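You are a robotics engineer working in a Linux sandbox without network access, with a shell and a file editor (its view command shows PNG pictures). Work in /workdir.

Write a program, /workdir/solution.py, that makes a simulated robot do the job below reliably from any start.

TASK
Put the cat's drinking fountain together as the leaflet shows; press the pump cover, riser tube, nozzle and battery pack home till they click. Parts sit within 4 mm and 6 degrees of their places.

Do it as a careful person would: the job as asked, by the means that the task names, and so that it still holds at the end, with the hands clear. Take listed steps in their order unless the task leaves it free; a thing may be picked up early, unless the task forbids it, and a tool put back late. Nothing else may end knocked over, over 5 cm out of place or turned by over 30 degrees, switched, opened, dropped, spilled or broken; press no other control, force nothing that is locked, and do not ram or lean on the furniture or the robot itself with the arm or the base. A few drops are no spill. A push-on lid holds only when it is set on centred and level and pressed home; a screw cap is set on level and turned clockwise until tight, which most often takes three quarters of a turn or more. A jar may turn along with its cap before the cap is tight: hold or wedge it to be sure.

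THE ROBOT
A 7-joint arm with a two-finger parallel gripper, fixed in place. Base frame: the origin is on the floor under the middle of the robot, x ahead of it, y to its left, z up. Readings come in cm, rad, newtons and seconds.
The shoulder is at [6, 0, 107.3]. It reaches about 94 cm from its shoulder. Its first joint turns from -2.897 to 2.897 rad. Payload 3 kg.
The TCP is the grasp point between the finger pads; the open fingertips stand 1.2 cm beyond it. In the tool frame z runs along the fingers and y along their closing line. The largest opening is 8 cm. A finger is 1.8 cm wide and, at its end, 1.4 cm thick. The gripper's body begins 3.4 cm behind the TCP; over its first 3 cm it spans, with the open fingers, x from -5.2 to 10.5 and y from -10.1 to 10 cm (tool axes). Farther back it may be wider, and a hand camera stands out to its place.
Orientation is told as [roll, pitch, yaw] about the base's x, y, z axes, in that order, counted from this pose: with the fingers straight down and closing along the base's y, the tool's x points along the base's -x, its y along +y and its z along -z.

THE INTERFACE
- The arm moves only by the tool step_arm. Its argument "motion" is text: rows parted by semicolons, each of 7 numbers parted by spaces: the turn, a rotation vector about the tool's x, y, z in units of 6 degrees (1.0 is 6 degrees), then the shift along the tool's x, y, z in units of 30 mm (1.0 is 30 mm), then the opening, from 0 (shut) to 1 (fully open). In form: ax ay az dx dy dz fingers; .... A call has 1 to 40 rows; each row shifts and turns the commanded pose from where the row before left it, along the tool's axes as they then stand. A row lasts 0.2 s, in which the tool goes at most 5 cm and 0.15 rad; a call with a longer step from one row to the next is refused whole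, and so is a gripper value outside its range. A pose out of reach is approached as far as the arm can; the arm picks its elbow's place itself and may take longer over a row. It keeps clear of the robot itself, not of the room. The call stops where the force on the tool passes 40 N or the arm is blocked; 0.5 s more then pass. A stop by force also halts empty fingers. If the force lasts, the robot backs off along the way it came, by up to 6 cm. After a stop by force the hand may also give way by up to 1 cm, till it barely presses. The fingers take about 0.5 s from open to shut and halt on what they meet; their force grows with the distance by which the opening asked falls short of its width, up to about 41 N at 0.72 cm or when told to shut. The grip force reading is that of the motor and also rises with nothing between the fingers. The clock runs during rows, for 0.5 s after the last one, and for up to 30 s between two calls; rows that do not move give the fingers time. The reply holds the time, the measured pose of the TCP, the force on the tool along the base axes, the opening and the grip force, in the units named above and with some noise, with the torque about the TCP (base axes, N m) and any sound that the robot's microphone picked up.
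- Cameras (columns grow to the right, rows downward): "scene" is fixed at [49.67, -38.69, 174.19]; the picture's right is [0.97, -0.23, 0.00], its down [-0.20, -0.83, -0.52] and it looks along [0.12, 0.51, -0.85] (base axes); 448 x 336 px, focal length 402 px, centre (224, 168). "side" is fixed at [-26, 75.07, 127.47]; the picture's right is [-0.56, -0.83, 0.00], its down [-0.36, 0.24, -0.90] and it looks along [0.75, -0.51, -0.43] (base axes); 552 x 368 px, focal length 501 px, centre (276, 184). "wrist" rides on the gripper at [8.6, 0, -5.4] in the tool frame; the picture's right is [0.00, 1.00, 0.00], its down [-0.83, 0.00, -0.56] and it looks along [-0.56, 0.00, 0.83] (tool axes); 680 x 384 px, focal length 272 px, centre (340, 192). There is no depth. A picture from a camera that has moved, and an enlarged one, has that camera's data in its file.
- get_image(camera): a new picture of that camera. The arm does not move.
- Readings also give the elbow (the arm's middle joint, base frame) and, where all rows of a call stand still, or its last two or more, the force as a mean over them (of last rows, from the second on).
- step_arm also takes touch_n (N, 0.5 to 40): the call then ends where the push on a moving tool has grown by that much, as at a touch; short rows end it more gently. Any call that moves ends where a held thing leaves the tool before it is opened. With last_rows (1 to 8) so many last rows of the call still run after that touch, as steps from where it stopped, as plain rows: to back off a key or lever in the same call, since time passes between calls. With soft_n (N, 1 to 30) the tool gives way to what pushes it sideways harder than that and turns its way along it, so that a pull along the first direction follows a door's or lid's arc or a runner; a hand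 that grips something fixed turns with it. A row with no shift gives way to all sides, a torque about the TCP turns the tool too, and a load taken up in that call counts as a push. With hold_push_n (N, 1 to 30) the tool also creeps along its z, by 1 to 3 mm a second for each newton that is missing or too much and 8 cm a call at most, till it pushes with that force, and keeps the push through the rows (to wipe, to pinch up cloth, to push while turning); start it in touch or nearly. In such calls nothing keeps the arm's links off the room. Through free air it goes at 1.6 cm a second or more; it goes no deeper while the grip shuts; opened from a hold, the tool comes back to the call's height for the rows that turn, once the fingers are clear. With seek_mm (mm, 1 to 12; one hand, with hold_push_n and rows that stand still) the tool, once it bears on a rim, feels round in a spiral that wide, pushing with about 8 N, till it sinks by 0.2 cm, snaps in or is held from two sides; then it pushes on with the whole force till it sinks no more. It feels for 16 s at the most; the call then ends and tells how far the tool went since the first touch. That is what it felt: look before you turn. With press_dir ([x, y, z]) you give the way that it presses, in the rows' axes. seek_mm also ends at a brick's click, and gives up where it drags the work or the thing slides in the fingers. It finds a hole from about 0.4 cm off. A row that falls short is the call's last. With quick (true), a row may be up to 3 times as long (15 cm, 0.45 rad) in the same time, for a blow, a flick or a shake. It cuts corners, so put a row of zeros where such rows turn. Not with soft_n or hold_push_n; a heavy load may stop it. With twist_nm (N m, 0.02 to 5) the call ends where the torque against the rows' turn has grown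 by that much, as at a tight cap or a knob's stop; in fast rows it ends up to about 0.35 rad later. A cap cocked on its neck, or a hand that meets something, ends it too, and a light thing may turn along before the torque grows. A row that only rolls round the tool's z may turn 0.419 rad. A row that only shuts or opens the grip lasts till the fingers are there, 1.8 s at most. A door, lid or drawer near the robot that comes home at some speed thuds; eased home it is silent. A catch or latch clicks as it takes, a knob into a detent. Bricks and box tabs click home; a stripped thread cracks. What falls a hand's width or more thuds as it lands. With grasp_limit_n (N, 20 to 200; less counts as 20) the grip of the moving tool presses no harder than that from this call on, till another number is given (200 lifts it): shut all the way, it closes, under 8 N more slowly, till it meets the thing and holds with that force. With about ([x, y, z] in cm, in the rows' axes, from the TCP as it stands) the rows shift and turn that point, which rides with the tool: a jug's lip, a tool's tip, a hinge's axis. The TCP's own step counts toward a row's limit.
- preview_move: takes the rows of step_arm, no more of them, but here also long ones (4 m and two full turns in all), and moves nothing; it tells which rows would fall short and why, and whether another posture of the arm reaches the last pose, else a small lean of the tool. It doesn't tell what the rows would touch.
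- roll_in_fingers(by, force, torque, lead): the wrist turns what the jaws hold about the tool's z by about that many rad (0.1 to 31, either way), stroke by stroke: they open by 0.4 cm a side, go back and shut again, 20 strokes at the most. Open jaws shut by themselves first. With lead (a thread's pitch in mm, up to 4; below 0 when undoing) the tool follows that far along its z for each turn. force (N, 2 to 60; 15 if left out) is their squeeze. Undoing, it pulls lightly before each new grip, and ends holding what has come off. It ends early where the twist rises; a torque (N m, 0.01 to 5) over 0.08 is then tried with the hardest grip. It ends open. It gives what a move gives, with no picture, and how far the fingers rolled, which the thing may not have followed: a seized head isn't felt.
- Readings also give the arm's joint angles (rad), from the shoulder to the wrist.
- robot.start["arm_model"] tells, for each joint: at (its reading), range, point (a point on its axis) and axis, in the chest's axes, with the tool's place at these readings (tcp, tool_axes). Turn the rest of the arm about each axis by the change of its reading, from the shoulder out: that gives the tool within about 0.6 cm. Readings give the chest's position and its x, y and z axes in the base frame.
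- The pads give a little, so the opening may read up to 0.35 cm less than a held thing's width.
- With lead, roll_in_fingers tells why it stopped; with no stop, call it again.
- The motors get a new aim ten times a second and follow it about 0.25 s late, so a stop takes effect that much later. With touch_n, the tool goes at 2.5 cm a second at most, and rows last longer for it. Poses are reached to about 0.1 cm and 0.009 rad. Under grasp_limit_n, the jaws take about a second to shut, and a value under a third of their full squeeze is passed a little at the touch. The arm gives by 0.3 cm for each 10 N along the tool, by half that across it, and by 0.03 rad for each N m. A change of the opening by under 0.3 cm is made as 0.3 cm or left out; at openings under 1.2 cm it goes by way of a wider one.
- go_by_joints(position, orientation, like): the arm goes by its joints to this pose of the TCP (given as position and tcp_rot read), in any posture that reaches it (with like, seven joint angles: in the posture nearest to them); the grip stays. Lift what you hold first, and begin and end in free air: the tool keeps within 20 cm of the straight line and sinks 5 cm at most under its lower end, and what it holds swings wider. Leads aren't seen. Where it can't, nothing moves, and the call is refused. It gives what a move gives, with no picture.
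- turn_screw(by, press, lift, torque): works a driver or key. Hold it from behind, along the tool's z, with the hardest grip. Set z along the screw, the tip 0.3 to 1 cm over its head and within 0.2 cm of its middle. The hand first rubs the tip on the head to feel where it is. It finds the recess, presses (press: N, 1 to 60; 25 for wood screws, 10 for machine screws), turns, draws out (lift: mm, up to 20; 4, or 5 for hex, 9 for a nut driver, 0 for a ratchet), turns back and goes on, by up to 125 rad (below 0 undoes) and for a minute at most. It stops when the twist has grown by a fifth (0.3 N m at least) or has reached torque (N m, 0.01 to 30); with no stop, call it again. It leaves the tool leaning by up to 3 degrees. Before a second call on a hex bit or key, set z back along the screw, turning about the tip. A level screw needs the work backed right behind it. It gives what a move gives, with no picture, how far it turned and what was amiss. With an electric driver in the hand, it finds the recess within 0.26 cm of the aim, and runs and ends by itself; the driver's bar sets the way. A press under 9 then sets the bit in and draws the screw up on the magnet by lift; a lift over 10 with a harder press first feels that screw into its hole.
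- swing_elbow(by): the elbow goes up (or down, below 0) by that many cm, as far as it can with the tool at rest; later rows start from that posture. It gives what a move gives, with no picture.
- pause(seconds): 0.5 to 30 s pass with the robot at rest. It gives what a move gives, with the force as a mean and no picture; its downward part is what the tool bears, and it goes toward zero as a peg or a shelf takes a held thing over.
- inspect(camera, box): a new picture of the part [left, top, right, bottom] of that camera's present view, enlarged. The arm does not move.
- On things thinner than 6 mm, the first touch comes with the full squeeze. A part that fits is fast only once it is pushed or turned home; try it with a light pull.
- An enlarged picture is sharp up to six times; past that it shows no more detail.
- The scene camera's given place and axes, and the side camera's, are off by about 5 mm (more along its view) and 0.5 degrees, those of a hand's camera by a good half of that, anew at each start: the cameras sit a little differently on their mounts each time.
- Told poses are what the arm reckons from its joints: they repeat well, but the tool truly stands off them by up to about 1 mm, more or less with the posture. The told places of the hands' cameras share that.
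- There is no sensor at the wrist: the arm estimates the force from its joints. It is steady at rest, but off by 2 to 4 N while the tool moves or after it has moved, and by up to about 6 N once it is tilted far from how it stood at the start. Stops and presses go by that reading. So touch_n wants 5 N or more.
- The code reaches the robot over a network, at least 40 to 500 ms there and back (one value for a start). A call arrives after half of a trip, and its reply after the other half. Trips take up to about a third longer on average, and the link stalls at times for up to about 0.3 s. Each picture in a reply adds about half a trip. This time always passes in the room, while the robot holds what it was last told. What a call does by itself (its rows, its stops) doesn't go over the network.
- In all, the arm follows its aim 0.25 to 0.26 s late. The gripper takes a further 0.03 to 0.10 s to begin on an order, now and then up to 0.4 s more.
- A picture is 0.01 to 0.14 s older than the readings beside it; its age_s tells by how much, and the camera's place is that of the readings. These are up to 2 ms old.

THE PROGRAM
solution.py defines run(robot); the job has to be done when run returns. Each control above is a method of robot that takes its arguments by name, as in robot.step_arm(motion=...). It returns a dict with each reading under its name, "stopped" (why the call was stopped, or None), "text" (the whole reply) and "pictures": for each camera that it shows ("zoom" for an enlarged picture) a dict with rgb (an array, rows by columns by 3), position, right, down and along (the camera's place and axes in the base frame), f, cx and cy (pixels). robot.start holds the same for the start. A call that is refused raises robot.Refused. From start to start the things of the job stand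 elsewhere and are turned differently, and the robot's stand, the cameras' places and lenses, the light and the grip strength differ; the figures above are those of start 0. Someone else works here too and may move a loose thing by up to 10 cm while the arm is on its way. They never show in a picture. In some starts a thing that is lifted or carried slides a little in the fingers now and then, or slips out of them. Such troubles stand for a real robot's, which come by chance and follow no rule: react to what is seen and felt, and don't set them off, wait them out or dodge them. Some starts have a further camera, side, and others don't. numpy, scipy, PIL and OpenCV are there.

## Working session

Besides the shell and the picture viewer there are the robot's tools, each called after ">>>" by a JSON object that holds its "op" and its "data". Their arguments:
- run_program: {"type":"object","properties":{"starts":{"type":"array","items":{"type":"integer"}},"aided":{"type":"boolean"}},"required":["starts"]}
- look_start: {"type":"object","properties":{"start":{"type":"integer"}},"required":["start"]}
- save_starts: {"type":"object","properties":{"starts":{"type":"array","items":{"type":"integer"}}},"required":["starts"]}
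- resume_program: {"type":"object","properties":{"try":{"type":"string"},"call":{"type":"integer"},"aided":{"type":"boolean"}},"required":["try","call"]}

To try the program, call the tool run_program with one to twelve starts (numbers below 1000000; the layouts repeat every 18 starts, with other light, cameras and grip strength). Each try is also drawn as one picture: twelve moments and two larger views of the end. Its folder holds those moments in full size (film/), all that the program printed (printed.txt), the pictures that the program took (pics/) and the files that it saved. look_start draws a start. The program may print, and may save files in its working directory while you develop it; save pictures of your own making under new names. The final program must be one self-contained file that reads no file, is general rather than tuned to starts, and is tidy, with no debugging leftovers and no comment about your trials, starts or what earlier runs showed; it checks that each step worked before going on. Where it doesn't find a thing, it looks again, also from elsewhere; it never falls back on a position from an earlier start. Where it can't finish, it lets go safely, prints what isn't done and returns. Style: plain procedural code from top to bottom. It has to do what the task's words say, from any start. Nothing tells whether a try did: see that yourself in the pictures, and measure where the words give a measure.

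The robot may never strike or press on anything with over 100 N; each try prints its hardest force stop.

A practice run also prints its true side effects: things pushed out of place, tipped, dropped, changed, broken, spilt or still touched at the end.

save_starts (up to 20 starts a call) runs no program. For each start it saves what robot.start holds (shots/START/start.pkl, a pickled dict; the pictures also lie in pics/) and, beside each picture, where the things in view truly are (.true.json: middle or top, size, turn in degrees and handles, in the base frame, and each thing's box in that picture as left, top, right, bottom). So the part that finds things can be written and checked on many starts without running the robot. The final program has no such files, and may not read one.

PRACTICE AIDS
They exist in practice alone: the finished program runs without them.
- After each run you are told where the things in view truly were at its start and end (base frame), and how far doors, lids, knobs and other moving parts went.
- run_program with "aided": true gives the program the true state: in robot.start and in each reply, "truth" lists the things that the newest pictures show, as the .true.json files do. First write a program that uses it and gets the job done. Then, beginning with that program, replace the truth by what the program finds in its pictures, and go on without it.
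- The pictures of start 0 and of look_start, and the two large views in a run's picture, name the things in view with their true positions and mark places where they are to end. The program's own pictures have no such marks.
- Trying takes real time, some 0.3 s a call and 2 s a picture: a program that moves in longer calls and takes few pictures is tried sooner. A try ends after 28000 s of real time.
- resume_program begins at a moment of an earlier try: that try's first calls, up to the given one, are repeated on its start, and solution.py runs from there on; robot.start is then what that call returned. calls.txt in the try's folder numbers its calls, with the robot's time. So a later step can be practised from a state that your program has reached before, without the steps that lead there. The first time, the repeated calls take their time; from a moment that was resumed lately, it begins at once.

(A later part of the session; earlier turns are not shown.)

```bash
cd /workdir && cat src/c_arm.py src/d_vision.py
```

```text
# ---------------------------------------------------------------- moving the arm

DOWN = pose(turn=(0, np.pi, 0))


def hand_at(at, yaw, lean=0.0):
    """The hand with its camera behind it as seen along yaw, and its fingers leaning forward by lean."""
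    return pose(at, yaw * UP) @ pose(turn=(0, -lean, 0)) @ DOWN


def bearing(point):
    return heading(point - job.shoulder)


def hand_values(T):
    """A hand pose as place, lean and roll of the wrist, with the roll counted within the last joint's range."""
    local = pose(turn=-bearing(T[:3, 3]) * UP) @ T @ DOWN
    axis = np.cross(UP, local[:3, 2])
    lean = axis * tilt_of(local) / max(norm(axis), 1e-9)
    roll = heading((pose(turn=-lean) @ local)[:3, 0])
    return np.r_[T[:3, 3], lean, (roll + 2.36) % (2 * np.pi) - 2.36]


def between(start, end, pace=4.0, turn=0.13):
    """Hand poses, one for each row, on the straight way from start to end."""
    first, last = hand_values(start), hand_values(end)

    def poses(shares):
        v = first + shares[:, None] * (last - first)
        facing = pose(v[:, :3], heading((v[:, :3] - job.shoulder).T)[:, None] * UP)
        return facing @ pose(0 * v[:, :3], v[:, 3:6]) @ pose(0 * v[:, :3], v[:, 6:] * UP) @ DOWN

    shares = np.linspace(0, 1, 61)
    steps = inv(poses(shares[:-1])) @ poses(shares[1:])
    turns = Rotation.from_matrix(steps[:, :3, :3]).magnitude()
    rows = np.r_[0, np.cumsum(np.maximum(norm(steps[:, :3, 3], axis=1) / pace, turns / turn) + 1e-6)]
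    return list(poses(np.interp(np.linspace(0, rows[-1], int(rows[-1]) + 2)[1:], rows, shares)))


def motion(start, poses):
    rows = []
    for T in poses:
        step = job.offset @ inv(start) @ T @ inv(job.offset)
        rows.append(' '.join('%.4f' % v for v in (*turn_of(step) / np.radians(6), *step[:3, 3] / 3, job.opening / 8)))
        start = T
    return ';'.join(rows)


def note(reply):
    told = pose(reply['position'], Rotation.from_euler('xyz', reply['tcp_rot']).as_rotvec()) @ DOWN
    job.tool, job.width, job.force = told @ job.offset, reply['width'], reply['force']
    job.clicked |= any(word in str(reply.get('heard')) for word in ('snap', 'click'))
    return reply


def send(poses, **options):
    """Run the rows that lead through these poses. Returns why they were stopped, or None."""
    for first in range(0, len(poses), 40):
        stopped = note(job.robot.step_arm(motion=motion(job.aim, poses[first:first + 40]), **options))['stopped']
        job.aim = job.tool if stopped else poses[first:first + 40][-1]
        if stopped:
            return stopped
    return None


def check_hold():
    if job.held and job.width < 0.5 * job.held.width:
        raise RuntimeError('it slipped out of the fingers')


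def move(goal, pace=4.0):
    """Take the hand straight to a pose through free air."""
    for _ in range(4):
        stopped = send(between(job.aim, goal, pace))
        check_hold()
        if stopped and 'left the tool' not in stopped:
            raise RuntimeError('the arm was stopped: ' + stopped)
        miss = inv(job.aim) @ job.tool
        close = norm(miss[:3, 3]) < 0.16 and norm(turn_of(miss)) < 0.02
        job.aim = job.aim @ pose(0.25 * miss[:3, 3], 0.25 * turn_of(miss)) if close else job.tool
        if close and not stopped:
            return
    if norm(job.tool[:3, 3] - goal[:3, 3]) > 0.4:
        raise RuntimeError('the hand did not get there')


def rise(by, pace=4.0):
    move(shifted(job.aim, by * UP), pace)


def lower(goal, pace=0.3, touch=6):
    """Go toward a pose till something holds the hand up. Returns how far short of it the hand ended."""
    short = np.inf
    for _ in range(6):
        stopped = send(between(job.aim, goal, pace), touch_n=touch)
        check_hold()
        before, short = short, norm(job.tool[:3, 3] - goal[:3, 3])
        if not stopped or short < 0.15 or (before - short < 0.12 and 'left the tool' not in stopped):
            break
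    return short


def set_fingers(opening):
    job.opening = float(np.clip(opening, 0, 8))
    send([job.aim])


def press():
    """Push straight down, harder and harder, till there is a click; then take the push off again."""
    down = [float(v) for v in -job.tool[2, :3]]
    for force in (12, 17, 22, 26, 30, 30):
        if not job.clicked:
            send([job.aim] * 10, hold_push_n=force, press_dir=down)
    for _ in range(5):
        if job.force[2] > 4:
            send([shifted(job.aim, 0.03 * (job.force[2] - 1) * UP)])
    job.aim = job.tool


# ---------------------------------------------------------------- measuring in pictures

def project(pic, points):
    local = (points - pic.pose[:3, 3]) @ pic.pose[:3, :3]
    return pic.centre + pic.f * local[..., :2] / np.maximum(local[..., 2:], 0.1)


def in_frame(pic, pixels, border=2):
    return ((pixels > border) & (pixels < np.array(pic.rgb.shape[1::-1]) - 1 - border)).all(-1)


def lookup(image, pixels):
    columns = np.clip(pixels[..., 0] + 0.5, 0, image.shape[1] - 1).astype(int)
    rows = np.clip(pixels[..., 1] + 0.5, 0, image.shape[0] - 1).astype(int)
    return rows, columns


def find_edges(pic):
    """Add the picture's edge points and, for 12 edge directions, the distance to the nearest one."""
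    image = cv2.GaussianBlur(pic.rgb.astype(np.float32), (0, 0), 1.1)
    brightness = 8 * (cv2.GaussianBlur(image, (0, 0), 8) + 30)
    gx, gy = cv2.Sobel(image, -1, 1, 0) / brightness, cv2.Sobel(image, -1, 0, 1) / brightness
    strongest = (gx ** 2 + gy ** 2).argmax(2)[..., None]
    gx, gy = (np.take_along_axis(g, strongest, 2)[..., 0] for g in (gx, gy))
    size = np.hypot(gx, gy)
    floor = 2e4 * max(0.005, 2.5 * np.median(size))
    rows, columns = np.nonzero(cv2.Canny(np.int16(gx * 2e4), np.int16(gy * 2e4), floor, 1.7 * floor, L2gradient=True))
    normals = np.stack([gx[rows, columns], gy[rows, columns]], -1) / size[rows, columns, None]
    points = np.stack([columns, rows], -1).astype(float)
    before, peak, after = (map_coordinates(size, (points + s * normals).T[::-1], order=1) for s in (-1, 0, 1))
    points += normals * np.clip((after - before) / np.maximum(4 * peak - 2 * before - 2 * after, 1e-9), -0.7, 0.7)[:, None]
    angles = np.arctan2(normals[:, 0], -normals[:, 1])
    pic.edges = cKDTree(np.c_[points, 5 * np.cos(2 * angles), 5 * np.sin(2 * angles)])
    pic.distance = np.zeros((12,) + size.shape, np.float32)
    for k in range(12):
        clear = np.ones(size.shape, np.uint8)
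        alike = np.cos(2 * (angles - k * np.pi / 12)) > 0.8
        clear[rows[alike], columns[alike]] = 0
        pic.distance[k] = np.minimum(cv2.distanceTransform(clear, cv2.DIST_L2, 5), 200)


def fingers(width):
    """Boxes round the two fingers, as pairs of corners in the tool's frame."""
    steps = ((-0.03, 1.5, -0.7, 1.2), (0.25, 2.1, -1.6, -0.7), (0.6, 2.8, -3.6, -1.6))
    return np.sort([((-1, side * (width / 2 + near), low), (1, side * (width / 2 + far), high))
                    for side in (-1, 1) for near, far, low, high in steps], axis=1)


def hidden(points, eye, things):
    """Which of these points the things, given as (shape, pose), hide from the eye."""
    covered = np.zeros(len(points), bool)
    for shape, T in things:
        start = apply(inv(T), points)
        ray = apply(inv(T), eye[None]) - start + 1e-9
        for piece in (piece for piece in shape if piece.low is not None):
            ends = (piece.low - start) / ray, (piece.high - start) / ray
            enter, leave = np.maximum(np.minimum(*ends).max(1), 0), np.minimum(np.maximum(*ends).min(1), 1)
            met = np.flatnonzero(enter < leave)
            if piece.section is None:
                covered[met] = True
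                continue
            steps = np.linspace(enter[met], leave[met], 60, axis=1)[..., None]
            along = start[met, None] + steps * ray[met, None] - piece.at
            cells = np.stack([np.hypot(along[..., 0], along[..., 1]) * 50, along[..., 2] * 50 + 2], -1)
            covered[met] |= piece.section[lookup(piece.section, cells)].any(1)
    return covered


def outline(eye, shape, T, others=()):
    """The edge and silhouette points of a shape that show from the eye, with their tangents."""
    points, tangents = [], []
    for piece in shape:
        local = apply(inv(T), eye[None])[0]
        if piece.rounding:
            core = piece.points - piece.rounding * piece.outward
            out = np.cross(piece.tangents, local - core)
            out /= norm(out, axis=1, keepdims=True)
            facing = (out * piece.outward).sum(1, keepdims=True)
            points.append((core + piece.rounding * np.sign(facing) * out)[abs(facing[:, 0]) > 1])
            tangents.append(piece.tangents[abs(facing[:, 0]) > 1])
            continue
        points.append(piece.points)
        tangents.append(piece.tangents)
        if len(piece.walls):
            local -= piece.at
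            r, z, outward, upward = piece.walls.T
            cosine = (r + outward * (local[2] - z) / upward) / max(np.hypot(*local[:2]), 1e-6)
            for side in (-1, 1):
                out = level(heading(local) + side * np.arccos(np.clip(cosine, -1, 1)))
                points.append((r[:, None] * out + z[:, None] * UP + piece.at)[abs(cosine) < 0.95])
                tangents.append((outward[:, None] * out + upward[:, None] * UP)[abs(cosine) < 0.95])
    points, tangents = np.vstack(points), np.vstack(tangents)
    seen = ~hidden(apply(T, points), eye, [(shape, T), *others])
    return points[seen], tangents[seen]


def visible(pic, points, others):
    return in_frame(pic, project(pic, points)) & ~hidden(points, pic.pose[:3, 3], [pic.fingers, *others])


def shown(pic, shape, T, others=()):
    """The part of a shape's outline that lies in the picture, clear of the fingers."""
    points, tangents = outline(pic.pose[:3, 3], shape, T, others)
    seen = visible(pic, apply(T, points), ())
    return points[seen], tangents[seen]


def draw(pic, points, tangents, poses):
    """Where these edge points fall in the picture for each pose, and the direction of the edge there."""
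    pixels = project(pic, apply(poses, points))
    step = project(pic, apply(poses, points + 0.01 * tangents)) - pixels
    return pixels, np.arctan2(step[..., 1], step[..., 0])


def match(pic, points, tangents, poses, blur):
    """For each pose, the share of the edge points that lie within about blur pixels of a like edge."""
    pixels, angles = draw(pic, points, tangents, poses)
    distance = pic.distance[(np.round(angles * 12 / np.pi).astype(int) % 12, *lookup(pic.rgb, pixels))]
    return (in_frame(pic, pixels) / (1 + (distance / blur) ** 2)).mean(-1)


def search(score, reach, count=1500):
    """The values within about +-reach that score best: tried all over, then ever closer round the best."""
    random = np.random.default_rng(0)
    trials = random.uniform(-1, 1, (count, len(reach))) * reach
    trials[0] = 0
    for size in (0.25, 0.1, 0.04, 0.02):
        best = trials[np.argsort(-score(trials, size))[:30]]
        trials = np.vstack([best, np.repeat(best, 30, 0) + random.normal(size=(900, len(reach))) * reach * size * 0.6])
    return best[0]


def fit(pic, shape, T, reach, others=(), frame=None, spread=None):
    """Move a shape from the pose T till its outline lies on the picture's edges.

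    reach bounds the shift and turn along the frame's axes; spread is how far they are likely to go.
    Returns the pose and the share of the outline that was found, or 0 if too little of it shows.
    """
    frame = pose(T[:3, 3]) if frame is None else frame
    reach = np.array(reach, float)
    spread = np.maximum(reach if spread is None else spread, 1e-5)
    rest = inv(frame) @ T

    def poses(q):
        return frame @ pose(q[..., :3], q[..., 3:]) @ rest

    points, tangents = shown(pic, shape, T, others)
    if len(points) < 12:
        return T, 0.0
    few = np.random.default_rng(0).permutation(len(points))[:160]
    pixels = project(pic, apply(poses(np.vstack([np.zeros(6), np.diag(reach)])), points[few]))
    sweep = 0.6 * norm(norm(pixels - pixels[0], axis=-1).mean(1))
    q = search(lambda q, size: match(pic, points[few], tangents[few], poses(q), max(1.2, 0.4 * size * sweep)), reach)
    points, tangents = shown(pic, shape, poses(q), others)
    if len(points) < 12:
        return T, 0.0
    for scale in (2.5, 2.0, 1.5, 1.2, 1.0, 1.0, 1.0):
        pixels, angles = draw(pic, points, tangents, poses(q + np.vstack([np.zeros(6), 1e-4 * np.eye(6)])))
        normals = np.stack([-np.sin(angles[0]), np.cos(angles[0])], -1)
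        gap, index = pic.edges.query(np.c_[pixels[0], 5 * np.cos(2 * angles[0]), 5 * np.sin(2 * angles[0])])
        errors = ((pic.edges.data[index, :2] - pixels[0]) * normals).sum(1)
        found = (gap < 2 + 1.5 * scale) / (1 + (errors / scale) ** 2)
        weights = found ** 2 * 30 / len(points)
        slopes = ((pixels[1:] - pixels[0]) * normals).sum(2) / 1e-4
        q = q + np.linalg.solve(slopes * weights @ slopes.T + np.diag(spread ** -2.0),
                                slopes @ (weights * errors) - q / spread ** 2)
    return poses(q), found.mean()
```

```bash
cd /workdir && cat src/e_find.py src/f_plan.py src/g_look.py
```

```text
# ---------------------------------------------------------------- finding things on the table

def on_plane(pic, pixels, z):
    rays = np.c_[(pixels - pic.centre) / pic.f, np.ones(len(pixels))] @ pic.pose[:3, :3].T
    return pic.pose[:3, 3] + rays * (z - pic.pose[2, 3]) / np.minimum(rays[:, 2:], -0.05)


def corners(low, high):
    return np.where(np.indices((2, 2, 2)).reshape(3, -1).T, high, low)


def blank(pic, points):
    """Leave out of the search the part of the picture that these points enclose."""
    hull = cv2.convexHull(np.int32(np.clip(project(pic, points), -1e4, 1e4)))
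    pic.clear &= cv2.fillConvexPoly(np.zeros(pic.clear.shape, np.uint8), hull, 1) == 0


def find_colours(pic):
    """Add a mask for each colour, judged against the table's own colour round about."""
    pic.clear = np.ones(pic.rgb.shape[:2], bool)
    for low, high in fingers(pic.width):
        blank(pic, apply(pic.tool, corners(low - 0.1, high + 0.1)))
    image = np.log(cv2.GaussianBlur(pic.rgb.astype(np.float32), (0, 0), 0.8) + 8)
    red, green, blue = cv2.split(cv2.GaussianBlur(image, (0, 0), 1.0))
    light = image.mean(2)
    contrast = cv2.GaussianBlur(np.hypot(*np.gradient(light)), (0, 0), 1.5)
    tone = np.dstack([red - green, blue - green, light, contrast])
    places = on_plane(pic, np.indices(light.shape)[::-1].reshape(2, -1).T, job.table).reshape(*light.shape, 3)
    near = norm(places - job.middle, axis=2)
    plain = pic.clear & (contrast < 0.02) & (abs(tone[..., :2]).max(2) < 0.2)
    tone[..., :3] -= np.median(tone[plain & (near <= np.quantile(near[plain], 0.4))], 0)[:3]
    for _ in range(4):
        weight = np.float32(plain & (abs(tone[..., :2]).max(2) < 0.04) & (abs(tone[..., 2]) < 0.17))
        sums = cv2.GaussianBlur(np.dstack([tone[..., :3] * weight[..., None], weight])[::8, ::8], (0, 0), 7)
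        tone[..., :3] -= cv2.resize(sums[..., :3] / (sums[..., 3:] + 0.02), light.shape[::-1])
    pic.masks = {colour: (cv2.inRange(tone, *np.array(ranges, float).T.copy()) > 0) & pic.clear & (near < 75)
                 for colour, ranges in COLOURS.items()}


def share(pic, mask, points):
    """The share of these points (along the last axis but one) that the mask covers in the picture."""
    pixels = project(pic, points)
    return (mask[lookup(mask, pixels)] & in_frame(pic, pixels)).mean(-1)


def spot(pic, kind):
    """The places where a thing of this kind seems to rest on the table, as (score, pose)."""
    colour, face, radius = LOOKS[kind]
    mask, rest = pic.masks[colour] & pic.clear, LYING.get(kind, np.eye(4))
    points, tangents = outline(60 * UP, SHAPES[kind][:1], rest)
    few = np.random.default_rng(0).permutation(len(points))[:64]
    step = 0.45 if radius > 7 else 0.25
    marks = on_plane(pic, np.argwhere(mask)[:, ::-1], job.table + face[0, 2])
    marks = np.unique(np.round(marks[:, :2] / step) @ [1, 1j]) * step
    marks = np.c_[marks.real, marks.imag, np.full(len(marks), job.table + face[0, 2])]
    turns = {'riser': np.arange(0, 6.28, 0.1), 'battery': np.arange(0, 3.14, 0.1), 'block': np.arange(0, 1.57, 0.15)}
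    scores, poses = [], []
    for turn in turns.get(kind, [0]):
        turned = pose(turn=turn * UP)
        places = marks - apply(turned, face)[0]
        for point in apply(turned, face)[[3, 5, 8]] if kind in turns else ():
            places = places[share(pic, mask, places[:, None] + point) > 0]
        coloured = share(pic, mask, places[:, None] + apply(turned, face))
        places, coloured = places[coloured > 0.55], coloured[coloured > 0.55]
        beside = apply(turned, patch(3, 1.9, 0)) if kind == 'riser' else ring(radius + 1.8, 0, 16)
        around = share(pic, pic.masks['table'], places[:, None] + beside)
        kept = around > (0.55 if kind in ('impeller', 'riser') else 0.1)
        poses.append(pose(places[kept]) @ turned @ rest)
        scores.append(match(pic, points[few], tangents[few], poses[-1], 1.6) * coloured[kept] * (0.7 + 0.3 * around[kept]))
    scores, poses, found = np.concatenate(scores), np.concatenate(poses), []
    while len(scores) and scores.max() > 0.25 and len(found) < 6:
        best = poses[scores.argmax()]
        found.append((scores.max(), best))
        apart = norm((poses @ inv(rest))[:, :3, 3] - (best @ inv(rest))[:3, 3], axis=1) > 1.5 * radius
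        scores, poses = scores[apart], poses[apart]
    return found


def leaflet_points(across, upward):
    return np.array([(x * LEAFLET.half, s * LEAFLET.run, s * LEAFLET.height) for x in across for s in upward])


def find_leaflet(pics, bowl):
    """The leaflet's pose: behind the bowl, where its print covers the table and bare table borders it."""
    frame = pose(bowl, (heading(bowl - job.shoulder) - np.pi / 2) * UP)
    inside = leaflet_points(np.linspace(-0.98, 0.98, 15), (0.015, 0.05, 0.15, 0.3))
    outside = np.vstack([leaflet_points(np.linspace(-1, 1, 21), (0,)) - (0, 0.6, 0),
                         leaflet_points(np.linspace(-1, 1, 11), (0,)) - (0, 2.5, 0),
                         leaflet_points((-1.2, -1.1, -1.03, 1.03, 1.1, 1.2), (0.01, 0.08, 0.16, 0.25))])
    maps = [cv2.GaussianBlur(pic.clear * (1 - 2 * np.float32(pic.masks['grey'])), (0, 0), 1.5) for pic in pics]

    def poses(q):
        return frame @ pose(0 * q, q[..., 2:] * UP) @ pose(q * (1, 1, 0) + (0, 21, 0))

    def score(q, size):
        total = 0
        for pic, printed in zip(pics, maps):
            for sign, points in ((1, inside), (-1, outside)):
                pixels = project(pic, apply(poses(q), points))
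                total = total + sign * (printed[lookup(printed, pixels)] * in_frame(pic, pixels)).mean(-1)
        return total

    return poses(search(score, np.array([22, 12, 1.3]), 12000))


# ---------------------------------------------------------------- keeping clear of things

CELL, SPAN = 0.25, 120.0
# Boxes round the gripper's body, the box behind it, the camera, its bracket and the wrist.
HAND_BOXES = (((-2, -10.2, -10), (2, 10.2, -3.4)), ((-5.2, -1.4, -8.4), (-2, 1.4, -4.45)),
              ((7.9, -1.4, -8.5), (10.9, 1.4, -6.4)), ((8.5, -1.4, -6.4), (9.9, 1.4, -5.3)),
              ((2, -0.5, -10), (8, 0.5, -7.5)), ((-4.5, -4.5, -16), (4.5, 4.5, -11)), ((-6, -6, -27), (6, 6, -17)))


def box_points(boxes, gap):
    points = []
    for low, high in boxes:
        grid = np.stack(np.meshgrid(*[np.linspace(a, b, int((b - a) / gap) + 2) for a, b in zip(low, high)]), -1)
        points.append(grid[((grid == low) | (grid == high)).any(-1)])
    return np.vstack(points)


HAND = np.vstack([box_points(HAND_BOXES[:-2], 1.1), box_points(HAND_BOXES[-2:], 2.5)])


def cells(points):
    return (points[..., :2] - job.shoulder[:2] + SPAN) / CELL


def relief(*without):
    """Maps of the height of all that stands on the table, widened by a tight and by an ample margin."""
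    top = np.zeros((int(2 * SPAN / CELL),) * 2, np.float32)

    def fill(points, height, hole=None):
        area = cv2.fillConvexPoly(np.zeros(top.shape, np.uint8), cv2.convexHull(np.int32(cells(points) + 0.5)), 1)
        if hole is not None:
            cv2.fillConvexPoly(area, np.int32(cells(hole) + 0.5), 0)
        np.maximum(top, height, out=top, where=area > 0)

    for thing in job.things:
        if thing.pose is None or any(thing is other for other in without):
            continue
        for piece in SHAPES[thing.kind]:
            if piece.outline is None or tilt_of(thing.pose) > 0.3:
                points = apply(thing.pose, piece.points)
                fill(points, points[:, 2].max())
                continue
            for (outer, z0), (inner, z1) in zip(piece.outline, np.roll(piece.outline, -1, 0)):
                if inner < outer:
                    rims = [apply(thing.pose, ring(r, max(z0, z1), 48) + piece.at) for r in (outer, inner - 0.1)]
                    fill(rims[0], rims[0][:, 2].max(), rims[1] if inner > 2 else None)
    if job.leaflet is not None:
        for share_up in np.linspace(0, 1, 25)[:-1]:
            low, high = (-LEAFLET.half, share_up * LEAFLET.run, 0), (LEAFLET.half, LEAFLET.depth, 0)
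            fill(apply(job.leaflet, corners(low, high)), job.table + (share_up + 0.04) * LEAFLET.height)
    return [cv2.dilate(top, cv2.getStructuringElement(cv2.MORPH_ELLIPSE, (size, size))) for size in (5, 13)]


def headroom(heights, poses, points):
    """How far each point, carried to each pose, stands above the height map."""
    placed = apply(poses, points)
    return placed[..., 2] - heights[lookup(heights, cells(placed))]


def strain(poses):
    """A cost for hand poses near the end of the arm's reach or the wrist's roll; infinite beyond them."""
    along = poses[:, :3, 2]
    out = poses[:, :3, 3] - 21.0 * along - job.shoulder
    across = out - (out * along).sum(1, keepdims=True) * along
    stretch = norm(out - 8.8 * across / norm(across, axis=1, keepdims=True), axis=1)
    roll = np.array([hand_values(T)[6] for T in poses])
    cost = 0.3 * np.maximum(stretch - 67, 0) + 0.1 * np.maximum(30 - stretch, 0) + 0.1 * abs(roll)
    cost += 3 * np.maximum(abs(roll - 0.785) - 2.6, 0)
    return np.where((stretch < 71.3) & (abs(roll - 0.785) < 2.95), cost, np.inf)


def risk(maps, poses, opening=None):
    """A cost for hand poses that come near something; infinite where they would touch it."""
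    points = HAND if opening is None else np.vstack([HAND, box_points(fingers(opening), 0.6)])
    cost = strain(poses)
    live = np.flatnonzero(np.isfinite(cost))
    heights = apply(poses[live], HAND)[..., 2].min(1) - job.table
    touching = (headroom(maps[0], poses[live], points).min(1) < 0.1) | (heights < 0.5)
    near = (headroom(maps[1], poses[live], points) < 0.8).sum(1)
    cost[live] += np.where(touching, np.inf, 0.25 * np.sqrt(near) + np.maximum(1.5 - heights, 0))
    return cost


def way_to(goal):
    """The corners of a way to a pose: up, across above everything, and down."""
    load = apply(job.hold, SHAPES[job.held.kind][0].points[::4]) if job.held else np.zeros((0, 3))
    points = np.vstack([HAND, box_points(fingers(job.opening), 1.0), load])
    heights = np.maximum(relief(job.held)[1], job.table)
    across = np.array([job.aim, *between(job.aim, goal, 1.5, 0.1)])
    z = (across[:, 2, 3] - headroom(heights, across, points).min(1)).max() + 2.0
    z = max(z, min(job.aim[2, 3], goal[2, 3]))
    return [shifted(T, max(z - T[2, 3], 0) * UP) for T in (job.aim, goal)] + [goal]


def reachable(*poses):
    """Whether the arm can follow the way to the first of these poses, and on through the others."""
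    way = [job.aim, *way_to(poses[0]), *poses[1:]]
    rows = [T for a, b in zip(way, way[1:]) for T in between(a, b, 15, 0.3)]
    return 'fall short' not in job.robot.preview_move(motion=motion(job.aim, rows))['text']


def travel(goal):
    for corner in way_to(goal):
        if abs(corner - job.aim).max() > 0.05:
            move(corner)


def cheapest(poses, costs, lift=0.0):
    """The index of the cheapest hand pose that the arm reaches from above, or None."""
    for index in np.argsort(costs, kind='stable')[:12]:
        if np.isfinite(costs[index]) and reachable(shifted(poses[index], lift * UP), poses[index]):
            return index
    return None


# ---------------------------------------------------------------- looking

def camera_of(raw):
    axes = Rotation.from_matrix(np.array([raw['right'], raw['down'], raw['along']]).T)
    return pose(raw['position'], axes.as_rotvec())


def picture(points=None):
    """A wrist picture, enlarged round these points if any are given."""
    if points is None:
        raw = job.robot.get_image(camera='wrist')['pictures']['wrist']
    else:
        lens = job.robot.start['pictures']['wrist']
        size = np.array(lens['rgb'].shape[1::-1])
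        whole = SimpleNamespace(pose=job.tool @ inv(job.offset) @ job.mount @ job.mount_error,
                                f=lens['f'], centre=np.array([lens['cx'], lens['cy']]))
        pixels = np.clip(project(whole, points), 0, size)
        half = size * np.clip((np.ptp(pixels, axis=0) / size).max() * 0.5, 0.1, 0.5)
        middle = np.clip((pixels.min(0) + pixels.max(0)) / 2, half, size - half)
        box = [int(v) for v in np.r_[middle - half, middle + half]]
        raw = job.robot.inspect(camera='wrist', box=box)['pictures']['zoom']
    tool = camera_of(raw) @ inv(job.mount) @ job.offset
    boxes = [SimpleNamespace(low=low, high=high, section=None) for low, high in fingers(job.width)]
    pic = SimpleNamespace(rgb=raw['rgb'], pose=camera_of(raw) @ job.mount_error, f=raw['f'], tool=tool, width=job.width,
                          centre=np.array([raw['cx'], raw['cy']]) - 0.5, fingers=(boxes, tool))
    find_edges(pic)
    return pic


def around(kind, T, margin):
    """Points that enclose a thing with a margin, to frame a picture of it."""
    points = apply(T, SHAPES[kind][0].points[::3])
    return np.vstack([points + margin * side for side in ring(1, 0, 4)])


def look_at(point, distance, lean=-0.45, rolls=(0.0, 0.8, -0.8)):
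    """Aim the wrist camera at a point from as near as can be to the given lean and roll of the hand."""
    poses, costs = [], []
    for roll in rolls:
        for other in lean + np.arange(-3, 7) * 0.14:
            T = hand_at((0, 0, 0), bearing(point) + roll, other)
            poses.append(shifted(T, point - apply(T @ job.mount, distance * UP[None])[0]))
            costs.append(3 * abs(other - lean) + 0.5 * abs(roll - rolls[0]))
    poses = np.array(poses)
    costs += risk(relief(), shifted(poses, -2 * UP), 8) + 0.2 * np.maximum(32 - norm(poses[:, :2, 3] - job.shoulder[:2], axis=1), 0)
    best = cheapest(poses, costs)
    if best is None:
        raise RuntimeError('there is no way to look there')
    travel(poses[best])


def named(kind):
    return next(thing for thing in job.things if thing.kind == kind)


def middle_of(thing):
    points = apply(thing.pose, SHAPES[thing.kind][0].points)
    return (points.min(0) + points.max(0)) / 2


def others_than(*things):
    return [(SHAPES[other.kind], other.pose) for other in job.things
            if other.pose is not None and not any(other is thing for thing in (*things, job.held))]


def overview(point, distance=42):
    look_at(point, distance)
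    pic = picture()
    find_colours(pic)
    return pic


def sightings(pics, kind):
    """Where the pictures show a thing of this kind, the surest place first."""
    rest = inv(LYING.get(kind, np.eye(4)))
    seen = sorted((found for pic in pics for found in spot(pic, kind)), key=lambda found: -found[0])
    places = []
    while seen:
        same = [norm((T @ rest - seen[0][1] @ rest)[:3, 3]) < 1.5 for _, T in seen]
        scores = [score for (score, _), alike in zip(seen, same) if alike] + [0]
        if scores[0] > 0.42:
            places.append((scores[0] + 0.25 * scores[1], seen[0][1]))
        seen = [found for found, alike in zip(seen, same) if not alike]
    return [T for _, T in sorted(places, key=lambda place: -place[0])]


def blank_fountain(pic):
    bowl = named('bowl').pose
    blank(pic, apply(bowl, np.vstack([ring(8.7, 0, 24), ring(8.8, 8.4, 24)])))
    if named('holder').pose is not None:
        blank(pic, apply(named('holder').pose, corners((-2, -3, 0), (2, 3, 3.9))))
    if job.leaflet is not None:
        blank(pic, apply(job.leaflet, leaflet_points((-1.03, 1.03), (-0.01, 1))))


def take_stock(pics):
    """Note where the pictures show the loose things, and mark those that they show as seen."""
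    for pic in pics:
        blank_fountain(pic)
    for thing in job.things:
        thing.seen = False
    for kind in list(LOOKS)[1:]:
        loose = [thing for thing in job.things if thing.kind == kind and not thing.fitted]
        places = [SimpleNamespace(kind=kind, pose=T) for T in sightings(pics, kind)] if loose else []
        for other in (thing for thing in job.things if thing.seen):
            reach = LOOKS[other.kind][2] + 0.5 * min(LOOKS[kind][2], 2)
            places = [place for place in places if norm((middle_of(place) - middle_of(other))[:2]) > reach]
        for limit in (2.5, 14, np.inf):
            for thing in (thing for thing in loose if not thing.seen):
                old = None if thing.pose is None else middle_of(thing)
                in_view = old is not None and any(share(pic, pic.clear, old + ring(2, 0)) > 0.9 for pic in pics)
                if (limit == 14 and not in_view) or (limit == np.inf) != (old is None):
                    continue
                near = [place for place in places if old is None or norm(middle_of(place) - old) < limit]
                if near:
                    reverse = kind == 'battery' and old is not None and near[0].pose[:3, 2] @ thing.pose[:3, 2] < 0
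                    thing.pose, thing.seen = near[0].pose @ END_FOR_END if reverse else near[0].pose, True
                    places = [place for place in places if place is not near[0]]


def find_bowl():
    """Find the bowl, beginning where the scene camera looks, and the leaflet behind it."""
    scene = camera_of(job.robot.start['pictures']['scene'])
    job.middle = scene[:3, 3] + scene[:3, 2] * (job.table - scene[2, 3]) / scene[2, 2]
    for turn, radius in ((0, 55), (0, 65), (0, 42), (0.35, 50), (-0.35, 50)):
        places = sightings([overview(job.shoulder * (1, 1, 0) + radius * level(bearing(job.middle) + turn) + job.table * UP)], 'bowl')
        if places:
            break
    else:
        raise RuntimeError('the bowl is not to be seen')
    named('bowl').pose = places[0]
    job.middle = places[0][:3, 3]
    pics = [overview(job.middle + 5 * level(bearing(job.middle)) + side * level(bearing(job.middle) + np.pi / 2))
            for side in (-14, 14)]
    for pic in pics:
        blank_fountain(pic)
    job.leaflet = find_leaflet(pics, job.middle)
    job.views += pics


def calibrate():
    """Look at the bowl from four sides to learn how the camera truly sits, then at the open fingers."""
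    bowl = named('bowl')
    pics, terms, sums = [], [np.diag(1 / np.array([9, 9, 0.1, 0.4, 0.4, 0.4, 0.005, 0.005, 0.005]))], [np.zeros(9)]
    for roll, lean, distance in ((-1.5, -0.1, 23), (0, -0.5, 28), (0, -0.05, 20), (1.55, -0.1, 23), (3.1, -0.15, 22)):
        look_at(bowl.pose[:3, 3] + 5 * UP, distance, lean, (roll,))
        pics.append(picture(around('bowl', bowl.pose, 3)))
        T, quality = fit(pics[-1], SHAPES['bowl'], bowl.pose, (1.5, 1.5, 1.5, 0.02, 0.02, 0), frame=shifted(bowl.pose, 7 * UP))
        for height in (1, 8.4) if quality > 0.45 else ():
            seen, axes = apply(T, height * UP[None])[0], pics[-1].pose[:3, :3]
            terms.append(np.c_[np.eye(3), -axes, np.cross(np.eye(3), seen - pics[-1].pose[:3, 3]) @ axes] / 0.05)
            sums.append((seen - height * UP - bowl.pose[:3, 3]) / 0.05)
    if len(terms) < 7:
        raise RuntimeError('the bowl could not be measured')
    answer = np.linalg.lstsq(np.vstack(terms), np.concatenate(sums), rcond=None)[0]
    job.table += answer[2]
    bowl.pose = shifted(bowl.pose, answer[:3])
    job.mount_error = pose(answer[3:6], answer[6:])
    for pic in pics + job.views:
        pic.pose = pic.pose @ job.mount_error
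    find_holder(pics)
    pic = picture(apply(job.tool, corners((-1.3, -6, -1), (1.3, 6, 1.5))))
    pic.fingers = ((), pic.tool)
    T, quality = fit(pic, FINGER_EDGES, pic.tool, (0.25, 0.25, 0.25, 0, 0, 0), frame=pic.tool)
    if quality > 0.5:
        job.offset = inv(pic.tool) @ T
        job.aim, job.tool = job.aim @ job.offset, job.tool @ job.offset


def find_holder(pics):
    """Turn the bowl's pose till the battery holder on its side is where the pictures show it."""
    bowl, turns = named('bowl'), np.arange(0, 2 * np.pi, 0.015)
    scores = np.zeros(len(turns))
    for part in np.array_split(np.arange(len(turns)), 30):
        poses = pose(np.tile(bowl.pose[:3, 3], (len(part), 1)), turns[part, None] * UP) @ HOLDER
        for pic in pics:
            points, tangents = shown(pic, SHAPES['holder'], poses[len(part) // 2], [(SHAPES['bowl'], bowl.pose)])
            if len(points):
                scores[part] += len(points) * (match(pic, points, tangents, poses, 2.0) - 0.2)
    bowl.pose = pose(bowl.pose[:3, 3], turns[scores.argmax()] * UP)
    named('holder').pose = bowl.pose @ HOLDER


def survey():
    """Look the table over in front of the leaflet; for what is still missing, look again from nearer by."""
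    wide = [(x, -24, 42) for x in (-36, -12, 12, 36)]
    close = [(x, y, 30) for x, y in ((38, -36), (13, -36), (-13, -36), (-38, -36), (-38, -10), (-13, -10), (13, -10), (38, -10))]
    pics = []
    for views in (wide, close):
        for x, y, distance in views:
            try:
                pics.append(overview(apply(job.leaflet, np.array([[x, y, 0]]))[0], distance))
            except RuntimeError as trouble:
                print('A view was left out:', trouble)
        take_stock(pics)
        if all(thing.pose is not None for thing in job.things if thing.kind in STEPS):
            break
    job.views += pics


def turn_basket(pic, T, others):
    """The basket's pose, turned so that its pockets lie where the picture shows them."""
    points, tangents = outline(pic.pose[:3, 3], SHAPES['basket'][1:], T, others)
    poses = T @ pose(np.zeros((140, 3)), np.arange(-70, 70)[:, None] * 0.015 * UP)
    return poses[match(pic, points, tangents, poses, 3.0).argmax()]


def patch_end(pic, T):
    """+1 if the battery's black patch shows at its top, -1 if at its foot, 0 if neither end shows well."""
    for sign, z in ((1, 6.2), (-1, 0)):
        face = apply(T, patch(0.35, 0.9, z))
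        toward = pic.pose[:3, 3] - face[0]
        if sign * toward @ T[:3, 2] > 0.25 * norm(toward) and visible(pic, face, others_than(named('battery'))).mean() > 0.7:
            red, green, _ = np.median(pic.rgb[lookup(pic.rgb, project(pic, face))], 0) + 3.0
            return sign if green < 1.35 * red else -sign
    return 0


def measure(thing, reach):
    """Measure a thing that rests where it is thought to be, within reach cm. Returns whether it is there."""
    kind, others = thing.kind, others_than(thing)
    pic = picture(around(kind, thing.pose, reach))
    turning = 0.2 if tilt_of(thing.pose) > 1 else TURNING.get(kind, 0)
    guesses, pivot = [thing.pose], pose(middle_of(thing))
    about_turn = pivot @ pose(turn=np.pi * UP) @ inv(pivot)
    if kind == 'riser' and turning:
        guesses.append(about_turn @ thing.pose)
    if kind == 'basket':
        guesses = [turn_basket(pic, fit(pic, SHAPES[kind][:1], thing.pose, (reach, reach, 0, 0, 0, 0), others)[0], ())]
    T, quality = max((fit(pic, SHAPES[kind], T, (reach, reach, 0, 0, 0, turning), others, pivot) for T in guesses),
                     key=lambda result: result[1])
    if quality < 0.3:
        return False
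    thing.pose = T
    if kind == 'battery' and patch_end(pic, T) < 0:
        thing.pose = T @ END_FOR_END
    return True


def locate(thing):
    """Find a loose part where it was last seen, near there, or else anywhere on the table."""
    for _ in range(2):
        if thing.pose is None:
            survey()
        if thing.pose is None:
            break
        for _ in range(2):
            before = middle_of(thing)
            pic = overview(before, 32 if LOOKS[thing.kind][2] > 7 else 28)
            if tilt_of(thing.pose) > 1 or thing.kind not in LYING:
                take_stock([pic])
            if norm(middle_of(thing) - before) < 4:
                break
        if measure(thing, 1.2):
            return
        thing.pose = None
    raise RuntimeError('it is not to be found')
```

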